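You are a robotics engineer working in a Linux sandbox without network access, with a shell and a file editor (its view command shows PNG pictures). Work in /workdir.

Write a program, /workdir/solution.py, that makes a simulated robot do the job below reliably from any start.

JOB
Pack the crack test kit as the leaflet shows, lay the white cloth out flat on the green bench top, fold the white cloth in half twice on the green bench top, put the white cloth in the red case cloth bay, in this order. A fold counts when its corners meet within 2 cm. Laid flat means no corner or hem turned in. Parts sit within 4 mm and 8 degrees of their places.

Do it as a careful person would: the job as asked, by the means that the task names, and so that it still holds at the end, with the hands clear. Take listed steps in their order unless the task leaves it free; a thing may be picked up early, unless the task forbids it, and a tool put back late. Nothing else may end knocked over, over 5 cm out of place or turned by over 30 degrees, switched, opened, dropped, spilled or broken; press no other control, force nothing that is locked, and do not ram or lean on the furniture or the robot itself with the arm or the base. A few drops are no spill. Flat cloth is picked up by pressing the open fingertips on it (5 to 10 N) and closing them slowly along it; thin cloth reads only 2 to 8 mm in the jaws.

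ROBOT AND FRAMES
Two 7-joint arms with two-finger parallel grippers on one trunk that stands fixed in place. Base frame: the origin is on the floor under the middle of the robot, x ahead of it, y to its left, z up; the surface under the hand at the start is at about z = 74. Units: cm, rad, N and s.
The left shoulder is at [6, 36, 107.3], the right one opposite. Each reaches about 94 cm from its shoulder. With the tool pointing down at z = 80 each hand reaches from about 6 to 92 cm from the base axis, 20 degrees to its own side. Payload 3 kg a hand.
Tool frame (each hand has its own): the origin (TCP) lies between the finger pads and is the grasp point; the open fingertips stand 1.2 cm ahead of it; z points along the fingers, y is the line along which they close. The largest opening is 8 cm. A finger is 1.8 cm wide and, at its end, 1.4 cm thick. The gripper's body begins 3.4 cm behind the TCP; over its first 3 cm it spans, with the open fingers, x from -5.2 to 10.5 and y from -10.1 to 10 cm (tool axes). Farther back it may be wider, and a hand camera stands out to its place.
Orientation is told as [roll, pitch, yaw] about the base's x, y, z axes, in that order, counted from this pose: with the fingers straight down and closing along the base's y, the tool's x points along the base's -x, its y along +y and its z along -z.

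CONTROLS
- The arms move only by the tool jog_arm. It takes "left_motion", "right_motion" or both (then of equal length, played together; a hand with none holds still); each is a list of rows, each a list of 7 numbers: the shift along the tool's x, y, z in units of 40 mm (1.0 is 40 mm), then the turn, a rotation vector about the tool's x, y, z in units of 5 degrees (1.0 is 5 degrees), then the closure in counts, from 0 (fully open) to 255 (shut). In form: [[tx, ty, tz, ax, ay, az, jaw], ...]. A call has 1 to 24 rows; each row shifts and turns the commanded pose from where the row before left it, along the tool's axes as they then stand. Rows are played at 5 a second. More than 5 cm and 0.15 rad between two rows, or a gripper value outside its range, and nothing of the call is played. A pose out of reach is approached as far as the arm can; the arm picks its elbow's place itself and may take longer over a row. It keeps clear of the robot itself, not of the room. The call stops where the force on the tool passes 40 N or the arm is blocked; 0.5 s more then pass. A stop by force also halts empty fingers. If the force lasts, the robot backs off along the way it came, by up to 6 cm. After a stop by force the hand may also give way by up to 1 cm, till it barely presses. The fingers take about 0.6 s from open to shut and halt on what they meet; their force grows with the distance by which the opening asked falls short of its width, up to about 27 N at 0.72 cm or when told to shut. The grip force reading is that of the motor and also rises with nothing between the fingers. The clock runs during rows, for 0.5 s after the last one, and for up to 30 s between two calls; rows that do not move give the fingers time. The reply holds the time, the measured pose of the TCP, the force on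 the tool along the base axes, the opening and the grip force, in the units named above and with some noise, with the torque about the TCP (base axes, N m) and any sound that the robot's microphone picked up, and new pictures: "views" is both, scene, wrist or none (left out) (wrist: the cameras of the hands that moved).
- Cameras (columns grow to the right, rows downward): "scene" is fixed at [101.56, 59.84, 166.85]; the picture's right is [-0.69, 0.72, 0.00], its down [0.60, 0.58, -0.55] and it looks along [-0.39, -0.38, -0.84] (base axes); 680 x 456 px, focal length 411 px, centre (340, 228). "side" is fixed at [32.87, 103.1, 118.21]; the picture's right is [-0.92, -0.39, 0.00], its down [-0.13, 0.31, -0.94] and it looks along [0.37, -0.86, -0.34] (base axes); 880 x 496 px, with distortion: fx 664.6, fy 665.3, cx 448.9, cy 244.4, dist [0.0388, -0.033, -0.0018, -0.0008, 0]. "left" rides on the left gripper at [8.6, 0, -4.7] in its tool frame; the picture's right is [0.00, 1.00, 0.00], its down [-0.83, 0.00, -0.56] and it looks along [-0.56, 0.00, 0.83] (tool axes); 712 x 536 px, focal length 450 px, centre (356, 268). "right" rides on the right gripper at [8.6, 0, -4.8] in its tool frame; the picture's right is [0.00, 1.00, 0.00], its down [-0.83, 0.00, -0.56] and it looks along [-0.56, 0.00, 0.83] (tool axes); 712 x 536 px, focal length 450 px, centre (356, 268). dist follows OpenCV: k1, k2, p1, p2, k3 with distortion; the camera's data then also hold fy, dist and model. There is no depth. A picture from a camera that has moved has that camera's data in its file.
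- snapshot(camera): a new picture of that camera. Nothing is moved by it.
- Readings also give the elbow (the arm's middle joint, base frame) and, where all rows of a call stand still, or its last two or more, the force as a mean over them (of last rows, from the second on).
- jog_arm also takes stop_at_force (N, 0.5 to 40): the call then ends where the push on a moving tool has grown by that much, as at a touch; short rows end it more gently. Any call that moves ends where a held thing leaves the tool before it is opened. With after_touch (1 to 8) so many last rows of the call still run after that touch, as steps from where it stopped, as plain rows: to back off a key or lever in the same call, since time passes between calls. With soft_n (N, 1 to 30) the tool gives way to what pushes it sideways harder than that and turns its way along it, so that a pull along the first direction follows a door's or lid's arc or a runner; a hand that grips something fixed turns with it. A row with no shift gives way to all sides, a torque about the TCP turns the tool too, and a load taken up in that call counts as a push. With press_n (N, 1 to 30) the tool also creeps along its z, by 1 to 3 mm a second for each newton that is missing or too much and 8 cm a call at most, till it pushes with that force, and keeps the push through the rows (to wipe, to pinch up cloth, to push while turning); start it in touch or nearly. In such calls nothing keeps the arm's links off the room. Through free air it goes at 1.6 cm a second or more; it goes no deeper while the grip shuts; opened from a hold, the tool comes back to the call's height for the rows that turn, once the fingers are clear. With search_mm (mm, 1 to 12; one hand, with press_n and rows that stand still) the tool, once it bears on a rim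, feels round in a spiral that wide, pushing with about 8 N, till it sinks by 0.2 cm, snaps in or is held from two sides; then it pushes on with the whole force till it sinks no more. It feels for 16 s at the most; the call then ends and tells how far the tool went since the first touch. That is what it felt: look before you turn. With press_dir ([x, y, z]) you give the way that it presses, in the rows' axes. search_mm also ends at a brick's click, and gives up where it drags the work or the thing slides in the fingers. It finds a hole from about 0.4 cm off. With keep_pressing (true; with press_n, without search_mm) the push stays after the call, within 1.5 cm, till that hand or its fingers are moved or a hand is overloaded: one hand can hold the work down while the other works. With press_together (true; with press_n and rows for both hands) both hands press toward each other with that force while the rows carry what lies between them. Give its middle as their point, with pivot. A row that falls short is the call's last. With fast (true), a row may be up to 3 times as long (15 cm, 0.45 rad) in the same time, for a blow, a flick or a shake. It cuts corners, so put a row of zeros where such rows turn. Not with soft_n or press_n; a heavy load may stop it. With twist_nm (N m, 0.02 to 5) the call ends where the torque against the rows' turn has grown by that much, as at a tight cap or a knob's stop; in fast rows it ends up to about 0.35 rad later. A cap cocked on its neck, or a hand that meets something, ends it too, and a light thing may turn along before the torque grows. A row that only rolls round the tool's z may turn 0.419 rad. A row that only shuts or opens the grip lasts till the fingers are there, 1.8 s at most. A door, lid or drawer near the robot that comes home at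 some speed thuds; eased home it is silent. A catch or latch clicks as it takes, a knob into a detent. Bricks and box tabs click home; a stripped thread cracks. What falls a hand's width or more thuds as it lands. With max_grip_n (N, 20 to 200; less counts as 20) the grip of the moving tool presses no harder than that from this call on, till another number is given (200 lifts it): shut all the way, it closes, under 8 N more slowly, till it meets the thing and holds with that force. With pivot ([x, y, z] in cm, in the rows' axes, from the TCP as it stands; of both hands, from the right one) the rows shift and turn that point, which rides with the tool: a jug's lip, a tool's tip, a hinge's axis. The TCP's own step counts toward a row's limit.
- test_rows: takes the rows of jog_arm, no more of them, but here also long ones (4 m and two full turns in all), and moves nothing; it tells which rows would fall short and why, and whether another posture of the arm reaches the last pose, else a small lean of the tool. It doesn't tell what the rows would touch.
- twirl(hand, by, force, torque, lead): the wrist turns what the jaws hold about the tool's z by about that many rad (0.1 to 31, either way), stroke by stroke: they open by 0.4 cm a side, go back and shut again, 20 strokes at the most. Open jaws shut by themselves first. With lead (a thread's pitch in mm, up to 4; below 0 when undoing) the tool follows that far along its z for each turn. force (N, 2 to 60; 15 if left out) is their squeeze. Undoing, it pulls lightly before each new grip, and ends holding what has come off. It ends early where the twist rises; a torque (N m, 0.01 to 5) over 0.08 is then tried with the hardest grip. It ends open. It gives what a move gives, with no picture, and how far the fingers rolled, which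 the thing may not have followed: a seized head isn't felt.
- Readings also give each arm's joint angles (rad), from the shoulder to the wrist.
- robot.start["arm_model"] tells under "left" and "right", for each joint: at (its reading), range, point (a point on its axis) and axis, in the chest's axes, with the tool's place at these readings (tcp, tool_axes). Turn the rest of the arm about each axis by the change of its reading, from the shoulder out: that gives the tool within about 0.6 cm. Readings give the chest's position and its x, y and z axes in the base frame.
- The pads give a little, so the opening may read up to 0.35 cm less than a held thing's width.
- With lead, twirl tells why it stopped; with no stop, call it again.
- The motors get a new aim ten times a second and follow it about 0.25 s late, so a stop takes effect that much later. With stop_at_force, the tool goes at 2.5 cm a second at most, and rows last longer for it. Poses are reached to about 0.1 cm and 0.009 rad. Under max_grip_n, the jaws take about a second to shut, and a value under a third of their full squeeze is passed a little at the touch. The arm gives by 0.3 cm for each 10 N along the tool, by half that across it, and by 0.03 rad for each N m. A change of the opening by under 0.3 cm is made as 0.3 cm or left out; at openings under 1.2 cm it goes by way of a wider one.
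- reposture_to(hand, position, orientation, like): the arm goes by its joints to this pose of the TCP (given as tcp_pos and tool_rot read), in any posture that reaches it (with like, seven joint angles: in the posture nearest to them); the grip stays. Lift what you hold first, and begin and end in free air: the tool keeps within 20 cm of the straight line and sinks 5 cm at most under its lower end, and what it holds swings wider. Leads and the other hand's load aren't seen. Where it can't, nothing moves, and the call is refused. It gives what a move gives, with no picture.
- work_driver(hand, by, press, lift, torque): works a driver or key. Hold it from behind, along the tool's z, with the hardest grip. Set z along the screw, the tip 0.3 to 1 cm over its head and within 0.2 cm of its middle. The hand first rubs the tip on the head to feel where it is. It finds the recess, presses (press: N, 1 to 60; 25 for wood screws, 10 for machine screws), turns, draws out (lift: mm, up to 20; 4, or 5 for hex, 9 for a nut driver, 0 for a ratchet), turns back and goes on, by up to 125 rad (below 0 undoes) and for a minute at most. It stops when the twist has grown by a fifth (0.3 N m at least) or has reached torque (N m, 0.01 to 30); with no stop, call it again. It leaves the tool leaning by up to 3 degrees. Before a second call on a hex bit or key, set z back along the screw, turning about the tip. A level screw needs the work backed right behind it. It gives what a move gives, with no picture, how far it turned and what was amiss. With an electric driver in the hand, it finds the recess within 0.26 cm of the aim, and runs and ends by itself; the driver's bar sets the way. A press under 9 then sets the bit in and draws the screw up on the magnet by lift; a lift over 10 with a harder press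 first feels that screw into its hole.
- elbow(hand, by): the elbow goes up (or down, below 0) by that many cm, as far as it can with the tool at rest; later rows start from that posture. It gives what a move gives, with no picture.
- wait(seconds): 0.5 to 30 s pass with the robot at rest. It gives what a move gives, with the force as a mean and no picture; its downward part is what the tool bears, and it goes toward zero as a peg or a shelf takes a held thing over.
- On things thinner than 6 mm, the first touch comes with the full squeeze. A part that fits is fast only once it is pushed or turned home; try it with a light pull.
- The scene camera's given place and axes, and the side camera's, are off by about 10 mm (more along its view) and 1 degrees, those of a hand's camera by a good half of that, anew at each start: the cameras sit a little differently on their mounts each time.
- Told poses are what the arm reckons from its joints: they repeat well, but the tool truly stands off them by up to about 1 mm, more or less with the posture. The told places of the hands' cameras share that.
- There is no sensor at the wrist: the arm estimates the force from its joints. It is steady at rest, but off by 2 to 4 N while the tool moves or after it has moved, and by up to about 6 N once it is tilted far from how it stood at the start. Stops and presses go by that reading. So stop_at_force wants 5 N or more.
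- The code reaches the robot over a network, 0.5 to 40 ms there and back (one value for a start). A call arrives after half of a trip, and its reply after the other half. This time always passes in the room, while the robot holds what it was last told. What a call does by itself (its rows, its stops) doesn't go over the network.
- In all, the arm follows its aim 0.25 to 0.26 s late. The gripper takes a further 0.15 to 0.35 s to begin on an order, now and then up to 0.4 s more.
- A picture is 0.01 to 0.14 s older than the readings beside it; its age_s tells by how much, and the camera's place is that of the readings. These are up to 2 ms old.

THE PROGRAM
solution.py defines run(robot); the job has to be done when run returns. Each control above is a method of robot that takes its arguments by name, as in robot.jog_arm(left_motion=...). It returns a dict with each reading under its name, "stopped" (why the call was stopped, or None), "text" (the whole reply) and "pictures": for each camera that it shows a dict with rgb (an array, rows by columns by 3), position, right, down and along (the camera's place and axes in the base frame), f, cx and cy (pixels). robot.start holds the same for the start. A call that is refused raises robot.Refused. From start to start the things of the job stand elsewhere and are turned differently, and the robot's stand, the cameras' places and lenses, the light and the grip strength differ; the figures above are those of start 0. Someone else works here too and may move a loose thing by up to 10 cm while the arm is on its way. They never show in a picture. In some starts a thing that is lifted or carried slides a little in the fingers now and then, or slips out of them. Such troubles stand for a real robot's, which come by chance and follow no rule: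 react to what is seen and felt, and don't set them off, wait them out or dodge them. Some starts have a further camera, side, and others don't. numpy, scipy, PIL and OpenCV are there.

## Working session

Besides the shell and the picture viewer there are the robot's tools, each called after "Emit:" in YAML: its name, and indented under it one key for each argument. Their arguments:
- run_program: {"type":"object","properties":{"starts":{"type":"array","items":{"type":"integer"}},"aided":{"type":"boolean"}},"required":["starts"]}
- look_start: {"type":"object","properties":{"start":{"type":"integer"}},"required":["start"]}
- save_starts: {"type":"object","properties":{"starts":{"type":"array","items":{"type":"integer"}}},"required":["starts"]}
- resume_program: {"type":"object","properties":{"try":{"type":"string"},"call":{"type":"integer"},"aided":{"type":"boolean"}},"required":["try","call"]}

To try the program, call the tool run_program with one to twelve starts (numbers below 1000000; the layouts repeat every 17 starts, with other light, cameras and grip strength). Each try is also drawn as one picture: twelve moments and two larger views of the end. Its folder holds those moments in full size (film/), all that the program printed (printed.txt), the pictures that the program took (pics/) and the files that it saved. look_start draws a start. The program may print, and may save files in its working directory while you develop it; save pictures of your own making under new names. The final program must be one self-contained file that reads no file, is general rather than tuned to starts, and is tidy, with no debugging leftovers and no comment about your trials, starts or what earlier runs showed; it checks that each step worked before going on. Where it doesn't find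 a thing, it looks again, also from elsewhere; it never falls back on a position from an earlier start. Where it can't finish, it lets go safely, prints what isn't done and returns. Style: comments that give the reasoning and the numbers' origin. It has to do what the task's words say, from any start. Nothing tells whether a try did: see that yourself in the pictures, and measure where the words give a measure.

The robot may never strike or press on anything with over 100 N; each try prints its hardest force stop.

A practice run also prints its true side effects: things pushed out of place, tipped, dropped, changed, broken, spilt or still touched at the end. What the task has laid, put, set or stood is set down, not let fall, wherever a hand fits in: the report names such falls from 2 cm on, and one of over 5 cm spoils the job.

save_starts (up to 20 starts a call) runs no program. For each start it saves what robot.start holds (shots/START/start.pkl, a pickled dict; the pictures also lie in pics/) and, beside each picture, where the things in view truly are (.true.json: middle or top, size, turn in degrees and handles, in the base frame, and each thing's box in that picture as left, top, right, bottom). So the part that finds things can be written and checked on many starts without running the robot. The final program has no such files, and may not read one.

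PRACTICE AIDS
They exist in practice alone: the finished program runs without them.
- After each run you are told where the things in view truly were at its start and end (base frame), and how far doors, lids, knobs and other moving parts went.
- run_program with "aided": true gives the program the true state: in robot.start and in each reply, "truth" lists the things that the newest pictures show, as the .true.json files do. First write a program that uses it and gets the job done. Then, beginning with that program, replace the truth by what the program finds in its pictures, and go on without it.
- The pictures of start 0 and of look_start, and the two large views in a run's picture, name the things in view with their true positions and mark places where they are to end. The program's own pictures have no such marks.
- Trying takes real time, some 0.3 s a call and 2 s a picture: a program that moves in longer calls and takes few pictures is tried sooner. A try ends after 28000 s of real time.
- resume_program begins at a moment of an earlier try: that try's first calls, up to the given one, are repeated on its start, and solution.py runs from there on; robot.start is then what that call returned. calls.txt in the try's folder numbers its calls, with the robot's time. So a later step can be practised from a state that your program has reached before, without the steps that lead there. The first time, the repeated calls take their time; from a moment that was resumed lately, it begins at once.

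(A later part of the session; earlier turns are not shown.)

View /workdir/view/a.png

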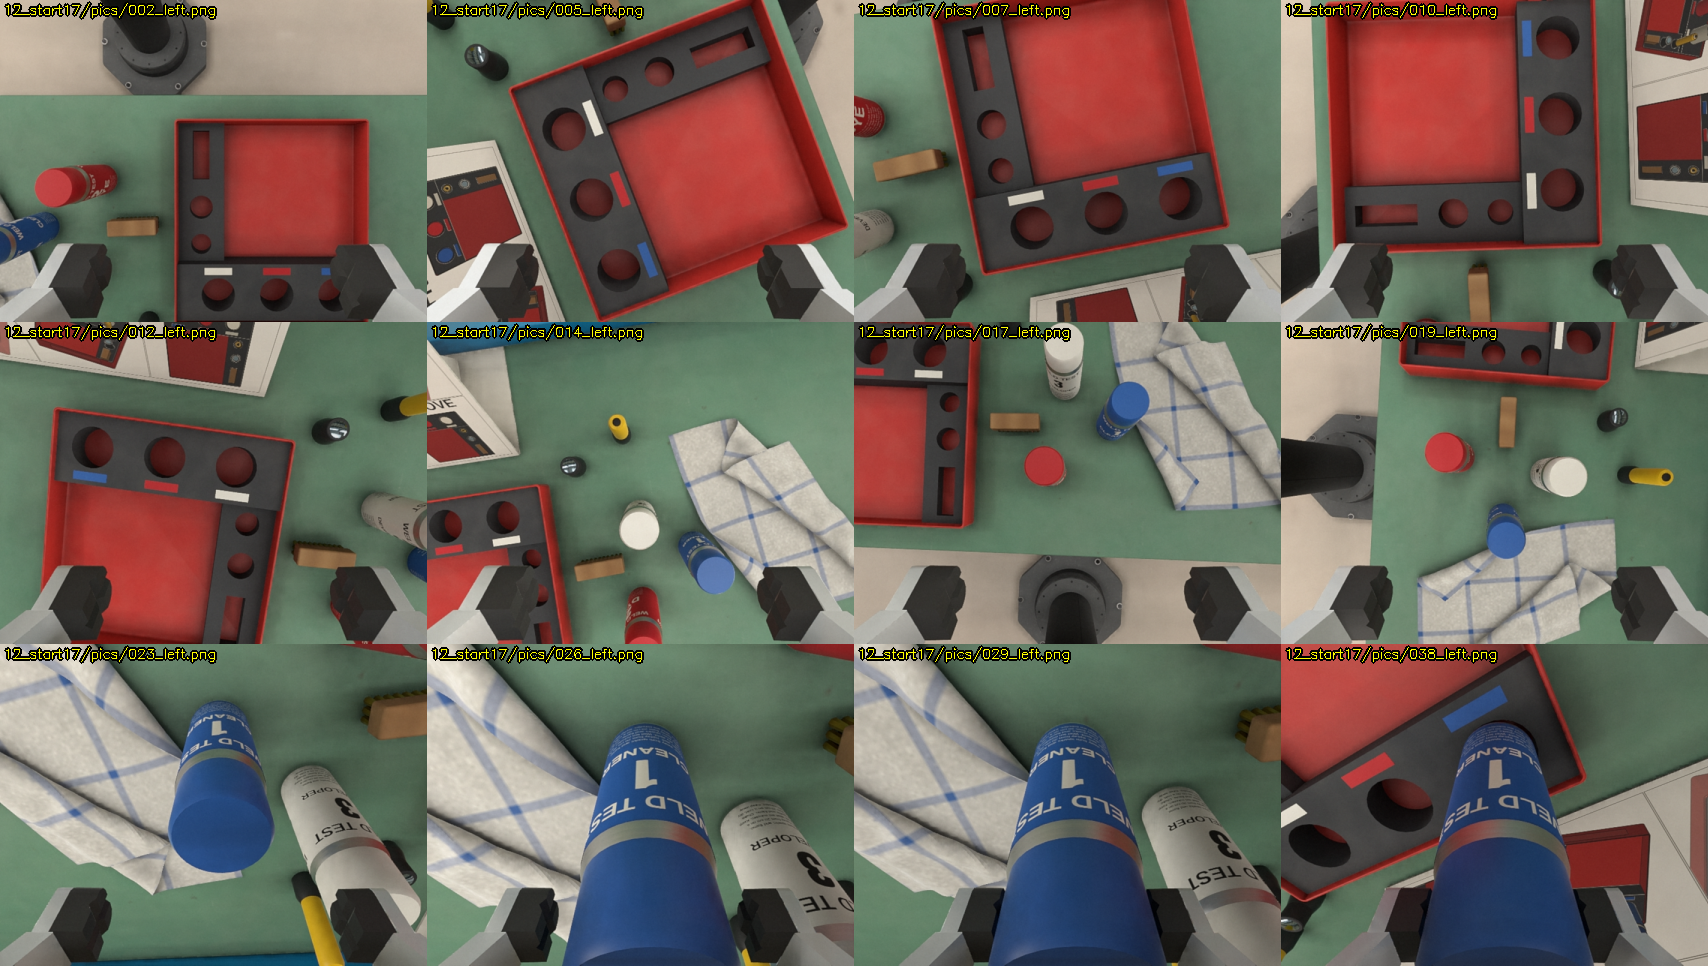

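```bash
cd /workdir; cat dev/m1_motion.py; cat dev/m2_room.py
```

```text
import math
from dataclasses import dataclass, replace

import cv2
import numpy as np
from scipy import ndimage
from scipy.optimize import least_squares
from scipy.spatial.transform import Rotation

BENCH_Z = 74.0
HANDS = ("left", "right")
SHOULDER = {"left": np.array([6.0, 36.0, 107.3]), "right": np.array([6.0, -36.0, 107.3])}
TOOL_DOWN = np.diag([-1.0, 1.0, -1.0])
UP = np.array([0.0, 0.0, 1.0])
FINGERTIP = 1.2


class Unfinished(Exception):
    """A step cannot be completed."""


def unit(v):
    v = np.asarray(v, float)
    return v / np.maximum(np.linalg.norm(v, axis=-1, keepdims=True), 1e-9)


def heading(angle):
    return np.array([math.cos(angle), math.sin(angle)])


def wrap(angle, period=2 * math.pi):
    return (angle + period / 2) % period - period / 2


def at(xy, z):
    return np.array([xy[0], xy[1], z], float)


def turn_z(angle):
    c, s = math.cos(angle), math.sin(angle)
    return np.array([[c, -s, 0.0], [s, c, 0.0], [0.0, 0.0, 1.0]])


@dataclass(frozen=True)
class Pose:
    """A tool pose: place of the TCP, heading, forward tilt of the fingers, sideways roll, opening."""
    p: np.ndarray
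    yaw: float = 0.0
    tilt: float = 0.0
    roll: float = 0.0
    gap: float = 8.0

    @property
    def axes(self):
        angles = np.stack(np.broadcast_arrays(self.roll, -self.tilt, self.yaw), -1)
        return Rotation.from_euler("xyz", angles).as_matrix() @ TOOL_DOWN

    def but(self, **changes):
        return replace(self, **changes)

    def moved(self, by):
        return replace(self, p=self.p + by)

    def at_height(self, z):
        return replace(self, p=at(self.p, z))

    def toward(self, other, share):
        return Pose(*(a + (b - a) * share for a, b in zip(
            (self.p, self.yaw, self.tilt, self.roll, self.gap),
            (other.p, other.yaw, other.tilt, other.roll, other.gap))))


class Arms:
    def __init__(self, robot):
        self.robot = robot
        self.reply = robot.start
        self.aim = {}
        for hand in HANDS:
            self.aim[hand] = Pose(np.zeros(3))
            gap = 0.0 if self.reply[hand + "_grip_force"] > 5 else min(8.0, self.width(hand) + 0.02)
            self.aim[hand] = self.measured(hand).but(gap=gap)

    def width(self, hand):
        return self.reply[hand + "_width"]

    def force(self, hand):
        return np.array(self.reply.get(hand + "_mean force", self.reply[hand + "_wrist_force"]), float)

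    def measured(self, hand):
        roll, pitch, yaw = self.reply[hand + "_tool_rot"]
        aim = self.aim[hand]
        return Pose(np.array(self.reply[hand + "_tcp_pos"], float), aim.yaw + wrap(yaw - aim.yaw), -pitch, roll, aim.gap)

    def _steps(self, paths, step, turn):
        now = {hand: self.aim[hand] for hand in paths}
        steps = []
        for goals in zip(*paths.values()):
            goals = dict(zip(paths, goals))
            count = 1
            for hand, goal in goals.items():
                a = now[hand]
                angle = math.hypot(abs(goal.yaw - a.yaw) + abs(goal.roll - a.roll), goal.tilt - a.tilt)
                count = max(count, math.ceil(np.linalg.norm(goal.p - a.p) / step - 1e-6), math.ceil(angle / turn))
            steps += [{hand: now[hand].toward(goals[hand], i / count) for hand in goals} for i in range(1, count + 1)]
            now = goals
        return steps

    def _rows(self, hand, steps):
        rows, before = [], self.aim[hand]
        for poses in steps:
            pose, axes = poses[hand], before.axes
            turn = Rotation.from_matrix(axes.T @ pose.axes).as_rotvec(degrees=True)
            closure = min(255.0, max(0.0, 255 * (1 - pose.gap / 8)))
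            rows.append([float(v) for v in (*(axes.T @ (pose.p - before.p) / 4), *(turn / 5), closure)])
            before = pose
        return rows

    def _follow(self, hand, now):
        """Where the arm fell short or crept, later rows count from where it is. Errors under 0.25 cm
        and 0.013 rad are only the joints' friction, and the command itself is still the aim."""
        aim = self.aim[hand]
        if np.linalg.norm(aim.p - now.p) > 0.25:
            aim = aim.but(p=now.p)
        if Rotation.from_matrix(aim.axes.T @ now.axes).magnitude() > 0.013:
            aim = now.but(p=aim.p)
        self.aim[hand] = aim

    def play(self, paths, step=4.0, turn=0.13, **options):
        """Moves the hands through their lists of poses, in step. Returns why it stopped, or None."""
        steps = self._steps(paths, step, turn)
        for first in range(0, len(steps), 24):
            chunk = steps[first:first + 24]
            lines = {hand: [self.aim[hand]] + [poses[hand] for poses in chunk] for hand in paths}
            self.reply = self.robot.jog_arm(**{hand + "_motion": self._rows(hand, chunk) for hand in paths}, **options)
            stopped = self.reply["stopped"]
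            if "press_n" not in options and any(np.linalg.norm(self.measured(hand).p - line[-1].p) > 2.0 for hand, line in lines.items()):
                stopped = stopped or "the arm fell short"
            for hand, line in lines.items():
                self.aim[hand] = line[-1]
                now = self.measured(hand)
                if stopped:
                    fine = [a.toward(b, s) for a, b in zip(line, line[1:]) for s in np.linspace(0, 1, 11)]
                    self.aim[hand] = min(fine, key=lambda q: np.linalg.norm(q.p - now.p) + 5 * abs(q.yaw - now.yaw) + 5 * abs(q.tilt - now.tilt))
                self._follow(hand, now)
            if stopped:
                return stopped
        return None

    def move(self, hand, *poses, **options):
        return self.play({hand: list(poses)}, **options)

    def set_gap(self, hand, gap, **options):
        self.aim[hand] = self.aim[hand].but(gap=gap)
        return self.move(hand, self.aim[hand], **options)


# ---------------------------------------------------------------- reach and clearance

@dataclass(frozen=True)
class Column:
    """An obstacle that stands on the bench: a box with rounded corners, up to the height top."""
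    middle: np.ndarray
    top: float
    half: tuple = (0.0, 0.0)
    radius: float = 0.0
    yaw: float = 0.0

    def distance(self, points):
        local = np.abs((points[..., :2] - self.middle) @ turn_z(self.yaw)[:2, :2]) - self.half
        beside = np.linalg.norm(np.maximum(local, 0), axis=-1) + np.minimum(local.max(-1), 0) - self.radius
        above = points[..., 2] - self.top
        return np.hypot(np.maximum(beside, 0), np.maximum(above, 0)) + np.minimum(np.maximum(beside, above), 0)


def lattice(*axes):
    return np.stack(np.meshgrid(*axes, indexing="ij"), -1).reshape(-1, len(axes))


# The rigid part of the hand in the tool frame: body, connector, camera with its bracket.
HAND_POINTS = np.vstack([lattice([-1.7, 1.7], np.linspace(-10.3, 10.3, 11), [-3.4]),
                         lattice([-2.4, 2.4], np.linspace(-10.3, 10.3, 11), [-5.5, -9.5]),
                         lattice([-3.2, 3.2], np.linspace(-10.0, 10.0, 7), [-13.0]),
                         lattice([-5.2, -3.6], [-1.5, 0.0, 1.5], [-4.0, -6.3, -8.6]),
                         lattice([7.4, 9.2, 11.1], [-2.1, 0.0, 2.1], [-4.7, -6.7, -8.8]),
                         lattice([4.8], [-2.0, 2.0], [-7.0])])


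def finger_points(gap):
    section = np.array([[0.0, 1.2], [1.4, 1.2], [1.4, -0.3], [2.0, -1.5], [2.6, -2.7]])
    return np.array([[x, side * (gap / 2 + y), z] for x in (-0.9, 0.9) for side in (-1, 1) for y, z in section])


def dot(a, b):
    return (a * b).sum(-1)


class Postures:
    """How an arm stands, elbow up, for each of a list of tool poses (link lengths from arm_model)."""

    def __init__(self, hand, poses):
        p, yaw, tilt, roll = (np.array(v) for v in zip(*((q.p, q.yaw, q.tilt, q.roll) for q in poses)))
        self.p, self.axes, self.gap = p, Pose(p, yaw, tilt, roll).axes, max(q.gap for q in poses)
        fingers = self.axes[..., 2]
        flange = p - 20.7 * fingers
        wrist = flange + 8.8 * unit(SHOULDER[hand] - flange)
        for _ in range(3):
            span = np.linalg.norm(wrist - SHOULDER[hand], axis=-1)
            line = unit(wrist - SHOULDER[hand])
            left = unit(np.cross(UP, line))
            # Upper arm (32.7) and forearm (39.3) form a triangle; the forearm's axis is 0.21 rad steeper.
            drop = np.arccos(np.clip((39.3 ** 2 + span ** 2 - 32.7 ** 2) / (78.6 * span), -1, 1))[:, None] + 0.21
            forearm = np.cos(drop) * line - np.sin(drop) * np.cross(line, left)
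            hinge = np.cross(forearm, fingers)
            # The wrist's hinge is square to forearm and fingers. It stays level when they are in line.
            level = np.abs(dot(fingers, left)) < 0.15
            across = unit(np.where(level[:, None], left - dot(left, fingers)[:, None] * fingers, hinge))
            wrist = flange - 8.8 * np.cross(fingers, across)
        twist = yaw + wrap(np.arctan2(-dot(across, self.axes[..., 0]), dot(across, self.axes[..., 1])) - yaw)
        twist *= 1 if hand == "left" else -1
        bend = np.arctan2(dot(hinge, across), dot(forearm, fingers))
        # Margins in cm (a rad counts 10): elbow stretched or folded, the last joint's ends, wrist bent
        # too far either way, and a hinge that stands on end.
        self.spare = np.min([71.3 - span, span - 27.0, 10 * (1.9 - twist), 10 * (twist + 3.45), 10 * (2.25 - bend),
                             10 * (bend - np.where(level, -0.3, 0.3)), 10 * dot(across, left) - 2], axis=0)
        # Balls that cover the wrist, its housing (13 cm to the arm's left) and the forearm.
        back, side, self.radii = np.array([(0, 0, 5.6), (0, 4, 5.3), (0, 8.5, 5.0), (7, 8, 4.2), (14, 7, 4.0),
                                           (20, 3, 5.5), (27, 0, 6.0)]).T
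        self.balls = wrist[:, None] - back[:, None] * forearm[:, None] + side[:, None] * across[:, None]

    def clearance(self, columns, load=None):
        """The least distance of the arm, and of a load's points (tool frame), from the obstacles.
        These are solid down to the bench, so a clear pose can also be reached straight from above."""
        local = np.vstack([HAND_POINTS, finger_points(self.gap)] + ([] if load is None else [load]))
        points = np.concatenate([self.p[:, None] + local @ self.axes.transpose(0, 2, 1), self.balls], 1)
        radii = np.r_[np.zeros(len(local)), self.radii]
        over_bench = points[:, :len(HAND_POINTS), 2].min(1) - BENCH_Z
        return np.min([over_bench] + [(column.distance(points) - radii).min(1) for column in columns], axis=0)


def between(a, b):
    count = math.ceil(max(np.linalg.norm(b.p - a.p) / 2.0, abs(b.yaw - a.yaw) / 0.2, abs(b.tilt - a.tilt) / 0.2, 1))
    return [a.toward(b, i / count) for i in range(count + 1)]


def route(hand, start, goal, columns, load=None, margin=1.5):
    """Up, across and down: the lowest way that clears everything by the margin."""
    options = []
    for z in np.arange(min(start.p[2], goal.p[2]), max(start.p[2], goal.p[2], 120.0) + 1, 1.5):
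        ends = [q.at_height(max(z, q.p[2])) for q in (start, goal)]
        options.append((Postures(hand, between(*ends)).clearance(columns, load).min(), ends))
        if options[-1][0] >= margin:
            break
    return max(options, key=lambda option: option[0])[1] + [goal]


CAMERA_PLACE = np.array([8.6, 0.0, -4.75])
CAMERA_AXIS = np.array([-0.556, 0.0, 0.831])
CAMERA_SLANT = 0.59


def looking(hand, xy, distance, yaw):
    """The pose from which the hand's camera sees xy in its middle, as steeply as the arm allows."""
    poses = [Pose(np.zeros(3), yaw, slant - CAMERA_SLANT) for slant in sorted(np.arange(-0.4, 0.91, 0.05), key=abs)]
    poses = [q.but(p=at(xy, BENCH_Z) - q.axes @ (CAMERA_PLACE + distance * CAMERA_AXIS)) for q in poses]
    return poses[np.argmax(np.minimum(Postures(hand, poses).spare, 1.0))]
```

```bash
cd /workdir; cat dev/t_pack2.py; cat dev/t_log.py; cat dev/logs.py
```

```text
@dataclass(frozen=True)
class Kind:
    name: str
    height: float
    radius: float
    grip: float
    width: float
    place: tuple
    rim: float
    length: float = 0.0

KINDS = [Kind('blue cleaner can', 15, 2.6, 13.3, 4.9, (11.87, 10.4), 78), Kind('red dye can', 15, 2.6, 13.3, 4.9, (11.87, .9), 78),
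         Kind('white developer can', 15, 2.6, 13.3, 4.9, (11.87, -8.6), 78), Kind('inspection torch', 11.2, 1.6, 9.7, 2.4, (4.07, -11.42), 76.4),
         Kind('stand magnifier', 4.6, 1.85, 3.7, 2.9, (-2.13, -11.42), 76.4), Kind('brass block brush', 4, 1.3, 3.6, 2.6, (-10.92, -11.42), 76.4, 8)]

def column(k, p, yaw):
    return Column(np.array(p[:2]), p[2] + k.height, (4, 1.3), 0, yaw) if k.length else Column(np.array(p[:2]), p[2] + k.height, radius=k.radius)

def case_columns(c):
    return ([Column(c + [s * 16.35, 0], 78.8, (.15, 15.5)) for s in (-1, 1)] + [Column(c + [0, s * 15.35], 78.8, (16.5, .15)) for s in (-1, 1)]
            + [Column(c + [11.8, 0], 78, (4.6, 15.3)), Column(c + [-4.6, -11.4], 76.4, (11.7, 3.9))])

def leaflet_columns(m):
    return [Column(m + [k * 1.35, 0], 74 + (k + 1) * 5.3, (9.65 - k * 1.35, 21)) for k in range(5)]

def load_points(k, g, foot, yaw):
    if k.length: P = lattice([-4, 0, 4], [-1.3, 1.3], [0]) @ turn_z(yaw).T
    else: P = np.array([at(k.radius * heading(a), 0) for a in np.arange(8) * math.pi / 4])
    return (foot + P - g.p) @ g.axes

def plan(h, k, foot, yaw0, c, others, spot=None):
    az = math.atan2(*(foot - SHOULDER[h])[1::-1]); best = []
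    home = at(c + k.place, 74.4) if spot is None else at(spot, 74)
    for tilt in sorted(np.arange(-3, 7) * .15, key=abs):
        if best and abs(tilt) * 2 > best[0][0]: break
        def side(p, yaws, gap, lift):
            Q = [Pose(p + UP * k.grip, y, tilt, gap=gap) for y in yaws]; P = Postures(h, Q); cl = P.clearance(others)
            ok = (P.spare > 0) & (Postures(h, [q.moved(UP * lift) for q in Q]).spare > 0) & (P.clearance(case_columns(c)) > .15) & (cl > .3)
            return [(3 * max(0, 2 - d) ** 2 + .3 * abs(q.yaw - az), q) for q, d, o in zip(Q, cl, ok) if o]
        grid = np.arange(-4.1, 4.1, .2)
        a = side(foot, [yaw0 + n * math.pi for n in range(-2, 3)] if k.length else grid, k.width + 1.6, 12)
        b = side(home, [0, -math.pi] if k.length and spot is None else grid, k.width + .8, 12)
        best += [(ca + cb + .3 * abs(qa.yaw - qb.yaw) + 2 * abs(tilt) + (tilt < 0) * .3, qa, qb) for ca, qa in a for cb, qb in b]
        best.sort(key=lambda o: o[0]); best = best[:1]
    return best[0] if best else None

class Truth:
    def __init__(s, robot):
        s.r = robot; s.T = {t['name']: t for t in robot.start['truth']}
    def look(s, cam):
        r = s.r.snapshot(camera=cam); s.seen = {t['name']: t for t in r['truth']}; s.T.update(s.seen)
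    def part(s, k):
        t = s.T[k.name]; return np.array(t['centre']) - UP * k.height / 2, wrap(math.radians(t['yaw'] + 90), math.pi)

def pack(robot, A, W):
    h = 'left'
    A.play({'left': [A.aim[h].at_height(112), looking(h, (50, 26), 48, 0)], 'right': [A.aim['right'].at_height(110), Pose(np.array([36., -52, 108]))]}); W.look(h)
    c = np.array(W.T['red case']['centre'][:2]); c = np.round((c - [.5, 0]) / 5) * 5 + [.5, 0]
    for off, d, yaw in [((4, -2), 38, 1.2), ((4, -2), 38, -.2), ((4, -4), 38, -1.6), ((10, -6), 40, -3.0), ((15, -32), 48, -3.3), ((-8, -32), 48, -3.1), ((0, -32), 48, -1.5)]:
        A.move(h, looking(h, c + off, d, yaw), turn=.145); W.look(h)
    leaf = leaflet_columns(np.array(W.T['test kit leaflet']['centre'][:2]))
    for k in KINDS:
        for attempt in range(4):
            W.look(h); W.look('scene')
            foot, yaw0 = W.part(k)
            others = leaf + [column(o, *W.part(o)) for o in KINDS if o != k]
            if abs(foot[2] - 74) > .6: print('!! not upright', W.T[k.name]); return c, leaf
            pl = plan(h, k, foot, yaw0, c, others)
            if not pl: print('!! no plan', k.name); return c, leaf
            cost, g, q = pl; print(k.name, 't', A.reply['t'], 'cost %.2f' % cost, g.p.round(1), 'yaw %.2f %.2f tilt %.2f' % (g.yaw, q.yaw, g.tilt))
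            cols = others + case_columns(c); hov = g.moved(UP * 6).but(gap=8)
            A.move(h, *route(h, A.aim[h], hov, cols + [column(k, foot, yaw0)], margin=3)); W.look(h)
            if np.linalg.norm(W.part(k)[0] - foot) > .3: print('!! moved', foot, W.part(k)[0]); continue
            if A.move(h, g.moved(UP * 4), g, step=1.5, stop_at_force=8): A.move(h, hov); continue
            W.look(h)
            if np.linalg.norm(W.part(k)[0] - foot) > .3: print('!! moved late', foot, W.part(k)[0]); A.move(h, hov); continue
            A.set_gap(h, 0); m = A.measured(h); local = m.axes.T @ (foot - m.p); local[1] = (m.axes.T @ (-UP * k.grip))[1]
            load = load_points(k, g, foot, yaw0); g = g.but(gap=0); q = q.but(gap=0); qh = q.at_height(k.rim + .4 + k.grip)
            if A.move(h, g.moved(UP * 2), step=1): W.look(h); A.set_gap(h, 8); A.move(h, hov); continue
            W.look(h); print('   lifted', W.part(k)[0].round(2), A.width(h))
            way = route(h, A.aim[h], qh.moved(UP * 1.2), cols, load); print('   carry foot z %.1f' % (way[0].p[2] - k.grip))
            if A.move(h, *way, step=3) or A.width(h) < 1:
                W.look(h); A.set_gap(h, 8); A.move(h, A.aim[h].at_height(105)); W.look(h); print('!! lost', W.T[k.name]); continue
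            A.move(h, qh, step=1)
            for i in range(4):
                m = A.measured(h); e = c + k.place - (m.p + m.axes @ local)[:2]
                if np.linalg.norm(e) < 0.06: break
                A.move(h, A.aim[h].moved(at(e * .7, 0)))
            W.look(h); m = A.measured(h); print('   hover', i, (W.part(k)[0] - (m.p + m.axes @ local)).round(2), A.width(h))
            A.move(h, A.aim[h].at_height(74.1 + k.grip), step=0.25, stop_at_force=6); left = A.measured(h).p[2] - 74.4 - k.grip; print('   left %.2f' % left)
            if left > .5:
                W.look(h); A.move(h, A.aim[h], A.aim[h], press_n=10, search_mm=4, press_dir=[float(v) for v in A.aim[h].axes.T @ -UP]); print('   search', A.measured(h).p[2] - 74.4 - k.grip, A.reply['text'][-200:])
            A.set_gap(h, k.width + .8); A.move(h, A.aim[h].moved(UP * 6), step=2); W.look(h); print('   put', (W.part(k)[0] - at(c + k.place, 74.4)).round(2))
            A.move(h, *route(h, A.aim[h], looking(h, c + [3, -26], 42, -1.3), cols + [column(k, *W.part(k))], margin=3))
            break
    return c, leaf


import pickle
class Logged:
    def __init__(s, robot):
        s._r = robot; s.start = robot.start; s.Refused = robot.Refused; s.log = []; s.add('start', {}, robot.start)
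    def add(s, name, k, r):
        e = {a: b for a, b in r.items() if a != 'pictures'}
        e['pictures'] = {c: {a: b for a, b in p.items() if a != 'rgb'} for c, p in (r.get('pictures') or {}).items()}
        s.log.append((name, k, e))
        if r.get('stopped'): print('  [%d] t=%s STOP %s' % (len(s.log) - 1, r.get('t'), r['stopped'][:160]))
    def __getattr__(s, name):
        def f(**k):
            r = getattr(s._r, name)(**k); s.add(name, k, r); return r
        return f
    def save(s): pickle.dump(s.log, open('log.pkl', 'wb'))
import pickle,glob,cv2,numpy as np,os
def load(run):
    L=pickle.load(open(f'/workdir/runs/{run}/log.pkl','rb'))
    F=sorted(glob.glob(f'/workdir/runs/{run}/pics/*.png'),key=lambda f:int(os.path.basename(f).split('_')[0]))
    F0=[f for f in F if os.path.basename(f).startswith('000_')]; F=[f for f in F if f not in F0]
    for i,(n,k,e) in enumerate(L):
        for c,p in e['pictures'].items():
            if i==0: p['file']=([f for f in F0 if f.endswith(f'_{c}.png')]+[None])[0]
            else:
                j=next(j for j,f in enumerate(F) if f.endswith(f'_{c}.png')); p['file']=F.pop(j)
    return L
def pic(p): return dict(p,rgb=cv2.imread(p['file'])[...,::-1].copy())
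```

```bash
cd /workdir; cat dev/t_util.py; echo ------; cat dev/e_lay.py; echo ------; cat dev/e_wipe.py; echo -----; cat dev/t1.py
```

```text
def pr(A, tag, h='right'):
    l = A.reply; print(tag, l['t'], l[h+'_tcp_pos'], l[h+'_tool_rot'], l[h+'_wrist_force'], l[h+'_width'], l[h+'_grip_force'], (l['stopped'] or '')[:70])

def cloth(A, cam, tag=''):
    r = A.robot.snapshot(camera=cam)
    for t in r['truth']:
        if t['name'] == 'white cloth':
            print('  cloth', tag, cam, t['own_corners'], t['lies_open'], t['top_z']); A.C = np.array(t['own_corners']); return A.C
    print('  cloth not seen', cam)

def over(xy, dist=42, yaw=0.0, lean=0.0):
    q = Pose(np.zeros(3), yaw, lean - 0.59); R = q.axes
    return q.but(p=at(xy, 74) - dist * R @ np.array([-.56, 0, .83]) - R @ np.array([8.6, 0, -4.7]))

def pinch(A, h, xy, yaw, gap=3.0, tilt=0.0, n=6, press=7):
    g = Pose(at(xy, 77.0), yaw, tilt, gap=gap)
    A.move(h, g.at_height(max(84, min(A.aim[h].p[2], 90))), g.at_height(79)); A.move(h, g.at_height(74.6), step=0.4, stop_at_force=6); pr(A, 'touch', h)
    g = A.aim[h]
    A.move(h, g, g, *[g.but(gap=gap * (1 - i / n)) for i in range(1, n + 1)], g.but(gap=0), g.but(gap=0), press_n=press); pr(A, 'pinch', h)

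H = math.pi / 2
def both(A, l, r, **k):
    s = A.play({'left': l, 'right': r}, **k)
    if s: pr(A, 'L', 'left'); pr(A, 'R'); print(A.reply['text'][-500:]); raise Unfinished(s)

def pinch2(A, l, r, press=7):
    both(A, [l.at_height(min(A.aim['left'].p[2], 92)), l.at_height(78)], [r.at_height(min(A.aim['right'].p[2], 92)), r.at_height(78)])
    A.play({'left': [l.at_height(75.7)], 'right': [r.at_height(75.7)]}, step=0.8)
    seq = lambda g: [g, g, g] + [g.but(gap=w) for w in np.arange(g.gap - .5, 1.2, -.5)] + [g.but(gap=0)] * 5
    both(A, seq(A.aim['left']), seq(A.aim['right']), press_n=press)

def lean(q, fwd):
    """pose q leaned forward (about base y) by fwd"""
    R = Rotation.from_rotvec([0, -fwd, 0]).as_matrix() @ q.axes @ TOOL_DOWN
    r, p, y = Rotation.from_matrix(R).as_euler('xyz')
    return q.but(yaw=q.yaw + wrap(y - q.yaw), tilt=-p, roll=r)

def grab(A, poses, press=7, dw=0.35):
    A.play({h: [g.at_height(min(A.aim[h].p[2], 90)), g.at_height(77.5)] for h, g in poses.items()})
    A.play({h: [g.at_height(75.5)] for h, g in poses.items()}, step=.7)
    def seq(g):
        ws = [g.gap] * 3 + list(np.linspace(g.gap - dw, 1.2, 9)) + [0] * 6
        return [g.but(gap=w, p=g.p + [0.004 * (i % 2), 0, 0]) for i, w in enumerate(ws)]
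    A.play({h: seq(A.aim[h]) for h in poses}, press_n=press)
    for h in poses: pr(A, 'grab', h)


def nip(A, h, g, press=7):
    """pinch at pose g (gap = opening), from above"""
    A.move(h, g.at_height(max(80, min(A.aim[h].p[2], 92))), g.at_height(77.5)); A.move(h, g.at_height(75.6), step=.7)
    g = A.aim[h]
    A.move(h, g, g, g, *[g.but(gap=w) for w in np.arange(g.gap - .5, 1.3, -.5)], *[g.but(gap=0)] * 3, press_n=press, press_dir=[float(v) for v in g.axes.T @ -UP]); pr(A, 'nip', h)

def yaw_for(close, near):
    """yaw whose closing axis is along the vector close, nearest to near"""
    return near + wrap(math.atan2(close[1], close[0]) - H - near, math.pi)

def survey(A, xy, tag, h='right', d=50):
    A.move(h, A.aim[h].at_height(max(A.aim[h].p[2], 90)), looking(h, xy, d, 0.0)); return cloth(A, h, tag)

def pair(mid, ang, w, z, yl, yr, lean=0):
    """hands w apart on a line turned by ang from y; yl, yr = yaws relative to ang"""
    d = heading(ang + H) * w / 2
    return Pose(at(mid + d, z), ang + yl, 0, -lean, gap=0), Pose(at(mid - d, z), ang + yr, 0, lean, gap=0)

def duo(A, way, **k):
    both(A, [p[0] for p in way], [p[1] for p in way], **k)

def nip2(A, G, press=7):
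    A.play({h: [g.at_height(max(80, min(A.aim[h].p[2], 92))), g.at_height(77.8)] for h, g in G.items()})
    A.play({h: [g.at_height(76.0)] for h, g in G.items()}, step=.7)
    A.play({h: [A.aim[h]] * 16 for h in G}, press_n=press); print('  pressed', [(A.measured(h).p[2].item(), A.force(h)[2].item()) for h in G])
    seq = lambda g: [g.but(gap=w) for w in np.arange(g.gap - .5, 1.3, -1.0)] + [g.but(gap=0)] * 2
    while A.play({h: seq(A.aim[h]) for h in G}, press_n=press):
        w = min(A.width(h) for h in G)
        for h in G: A.aim[h] = A.aim[h].but(gap=w)
    for i in range(2):
        weak = [h for h in G if A.reply[h + '_grip_force'] < 10]; print('  grip', [(A.width(h), A.reply[h + '_grip_force']) for h in G])
        if not weak: break
        A.play({h: [A.aim[h].but(gap=1.6), A.aim[h].but(gap=0), A.aim[h].but(gap=0)] for h in weak}, press_n=press)
    A.play({h: [A.aim[h].at_height(77.0 + press * .05)] for h in G}, step=1)
    for h in G: pr(A, 'nip', h)
    return [h for h in G if A.width(h) < .08]

def grab2(A, f, press=7):
    todo = list(HANDS)
    for i in range(3):
        G = f(); todo = nip2(A, {h: G[h] for h in todo}, press)
        if not todo: return
        A.play({h: [A.aim[h].at_height(84).but(gap=G[h].gap)] for h in todo}); cloth(A, todo[0], 'retry')
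    raise Unfinished()
------

def run(robot):
    robot = Logged(robot)
    try: go(Arms(robot))
    finally: robot.save()

def go(A):
    c = np.array([55.5, 30]); xn = c[0] - 20.5
    A.move('left', A.aim['left'].at_height(105), Pose(np.array([42., 22, 105]), -.8))
    a, b, C, D = survey(A, c + [4, -55], 'start')[:, :2]
    t = math.atan2(*(D - b)[::-1]) - math.atan2(28.1, 39.8); R = turn_z(t)[:2, :2]
    g = Pose(at(D + R @ [-15, -2.5], 77), yaw_for(R @ [1, 0], H), gap=7)
    A.move('right', g.at_height(95), g); A.move('right', g.at_height(75.7), step=.7); g = A.aim['right']
    to = np.array([-6., 12, 0])
    A.move('right', g, g, g, g.moved(to), step=1, press_n=6); pr(A, 'drag')
    a, b, C, D = survey(A, c + [0, -45], 'dragged')[:, :2]
    l = Pose(at(D + R @ [-2, -2], 77), yaw_for(R @ [1, 1], -.8), gap=3)
    e = R @ [-.958, -.288]; r = Pose(at(C + 2.4 * e + 1.1 * np.array([e[1], -e[0]]), 77), yaw_for(e, H), gap=3)
    A.move('right', r.at_height(92)); nip(A, 'right', r)
    A.move('left', l.at_height(100)); nip(A, 'left', l)
    l, r = A.aim['left'], A.aim['right']
    both(A, [l.at_height(79)], [r.at_height(79)], step=2); cloth(A, 'left', 'up'); cloth(A, 'right', 'up')
    yl = c[1] - 28; ym = yl - 16.5
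    L = lambda x, z, w: l.but(p=np.array([x, ym + w / 2, z]), yaw=-.785); Rr = lambda x, z, w: r.but(p=np.array([x, ym - w / 2, z]), yaw=H)
    both(A, [L(58, 100, 24), L(48, 114, 29)], [Rr(58, 100, 24), Rr(48, 114, 29)], step=3); cloth(A, 'side', 'lifted')
    both(A, [L(xn - 4, 114, 29)], [Rr(xn - 4, 114, 29)], step=3)
    both(A, [L(xn - 4, 114, 37)], [Rr(xn - 4, 114, 37)], step=.4, stop_at_force=6); cloth(A, 'side', 'stretched')
    w = A.aim['left'].p[1] - A.aim['right'].p[1] - .8; print('w', w)
    way = [(xn - 4, 114), (xn - 4, 105), (xn + 11, 103), (xn + 37.5, 77)]
    both(A, [L(x, z, w) for x, z in way], [Rr(x, z, w) for x, z in way], step=2); cloth(A, 'side', 'laid')
    both(A, [A.aim['left'].but(gap=3)] * 3, [A.aim['right'].but(gap=3)] * 3)
    both(A, [A.aim['left'].at_height(100), Pose(np.array([42., 22, 105]), -.8)], [A.aim['right'].at_height(100), A.aim['right'].at_height(101)])
    survey(A, (xn + 20, ym), 'flat')
------

def run(robot):
    robot = Logged(robot)
    try: go(Arms(robot))
    finally: robot.save()

xn = 35; cy = 30
def wipe(A, ang0, y, ang, dist):
    l, r = A.aim['left'], A.aim['right']; mid = (l.p + r.p)[:2] / 2; w = np.linalg.norm(l.p - r.p)
    P = lambda m, z, a=0, lean=.4: pair(np.array(m), a, w, z, -H, H, lean)
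    duo(A, [P(mid, 95, ang0, 0)], step=2); duo(A, [P((xn - 2.5, y), 95)], step=2.5); cloth(A, 'side', 'hang')
    duo(A, [P((xn - 2.5, y), 83), P((xn + 3, y), 77.5), P((xn + 18, y), 77.0)], step=1.5); cloth(A, 'side', 'in')
    way = []; m = np.array([xn + 18., y])
    for s in np.linspace(0, 1, 7)[1:]:
        m = m + dist / 6 * heading(ang * s); way.append(P(m, 76.8, ang * s))
    duo(A, way, step=1.5); cloth(A, 'left', 'laid'); A.robot.snapshot(camera='right'); u = heading(ang)
    A.play({h: [A.aim[h].but(gap=2.6)] * 2 for h in HANDS})
    A.play({h: [A.aim[h].moved(at(3 * u, .3)), A.aim[h].moved(at(5 * u, 2.5))] for h in HANDS}, step=.8)
    l, r = A.aim['left'], A.aim['right']
    A.play({'left': [l.at_height(100).but(roll=0), Pose(np.array([42., 22, 105]), -.8)], 'right': [r.at_height(100).but(roll=0), r.at_height(101).but(roll=0)]})
    survey(A, m - 6 * u, 'fold', d=40)

def fold1(A):
    a, b, C, D = cloth(A, 'right')[:, :2]
    G = dict(left=Pose(at((a + D) / 2 + [.2, -1.6], 77), -H, 0, gap=6), right=Pose(at((b + C) / 2 + [.5, 1.6], 77), H, 0, gap=6))
    A.play({h: [g.at_height(100)] for h, g in G.items()}); nip2(A, G, 12); cloth(A, 'left', 'up'); A.robot.snapshot(camera='right')
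    wipe(A, 0, -22, .7, 16)

def fold2(A):
    a, b, C, D = A.C[:, :2]
    v = unit((b + C) - (a + D)); u = np.array([-v[1], v[0]]); ang = math.atan2(v[1], v[0]); mid = A.C[:, :2].mean(0) - .35 * v
    G = dict(left=Pose(at(mid + 15.8 * u, 77), ang - H, gap=6.5), right=Pose(at(mid + 2.2 * u, 77), ang + H, gap=6.5))
    A.play({h: [g.at_height(100)] for h, g in G.items()})
    nip2(A, G, 20); cloth(A, 'left', 'up'); A.robot.snapshot(camera='right')
    wipe(A, ang, -12, 0, 5)

def go(A):
    wipe(A, 0, -17, .7, 9); fold2(A)
-----

xn = 35; cy = 30; cx = 55.5

def go(A):
    cloth(A, 'right'); h = 'left'
    A.move('right', Pose(np.array([36., -52, 108])))
    g = Pose(np.array([50.9, -12.2, 77]), -H, gap=8)
    A.move(h, g.at_height(95), g.at_height(78)); A.move(h, g.at_height(76), step=.7); A.move(h, *[A.aim[h]] * 8, press_n=6); g = A.aim[h]
    A.move(h, g.but(p=at((cx - 7, cy - 38), g.p[2]), yaw=0), step=1, turn=.1, press_n=6); pr(A, 'twist', h)
    A.move(h, A.aim[h].at_height(82)); survey(A, (cx - 7, cy - 38), 'turned', h, d=34)
    ye = cy - 38 + 9.35
    for d, gap, press in [(2.0, 2.6, 9), (2.6, 3.2, 9), (3.2, 3.8, 9)]:
        g = Pose(at((cx - 7, ye - d + gap / 2), 77), 0, 0, 0, gap=gap); print(d, gap)
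        A.move(h, g.at_height(max(80, min(A.aim[h].p[2], 95)))); miss = nip2(A, {h: g}, press); cloth(A, h, 'up')
        if not miss: break
    else: return
    g = A.aim[h]; P = lambda x, y, z: g.but(p=np.array([cx + x, cy + y, z]))
    A.move(h, P(-7, -25, 80), P(-7, -18, 84.5), step=1.2); cloth(A, 'side', 'at wall')
    A.move(h, P(-7, -10, 84.5), step=1.2); cloth(A, 'side', 'over')
    A.move(h, P(-7, -2, 81.5), step=1.2); cloth(A, 'side', 'in')
    A.move(h, P(-6.5, 5, 79), P(-4.6, 11.6, 77.3), step=1.2); cloth(A, 'side', 'in')
    A.set_gap(h, 2); A.move(h, A.aim[h].at_height(100)); survey(A, (cx - 5, cy + 3.8), 'bay', 'left', d=36); A.robot.snapshot(camera='side')

def run(robot):
    robot = Logged(robot)
    try: go(Arms(robot))
    finally: robot.save()
```

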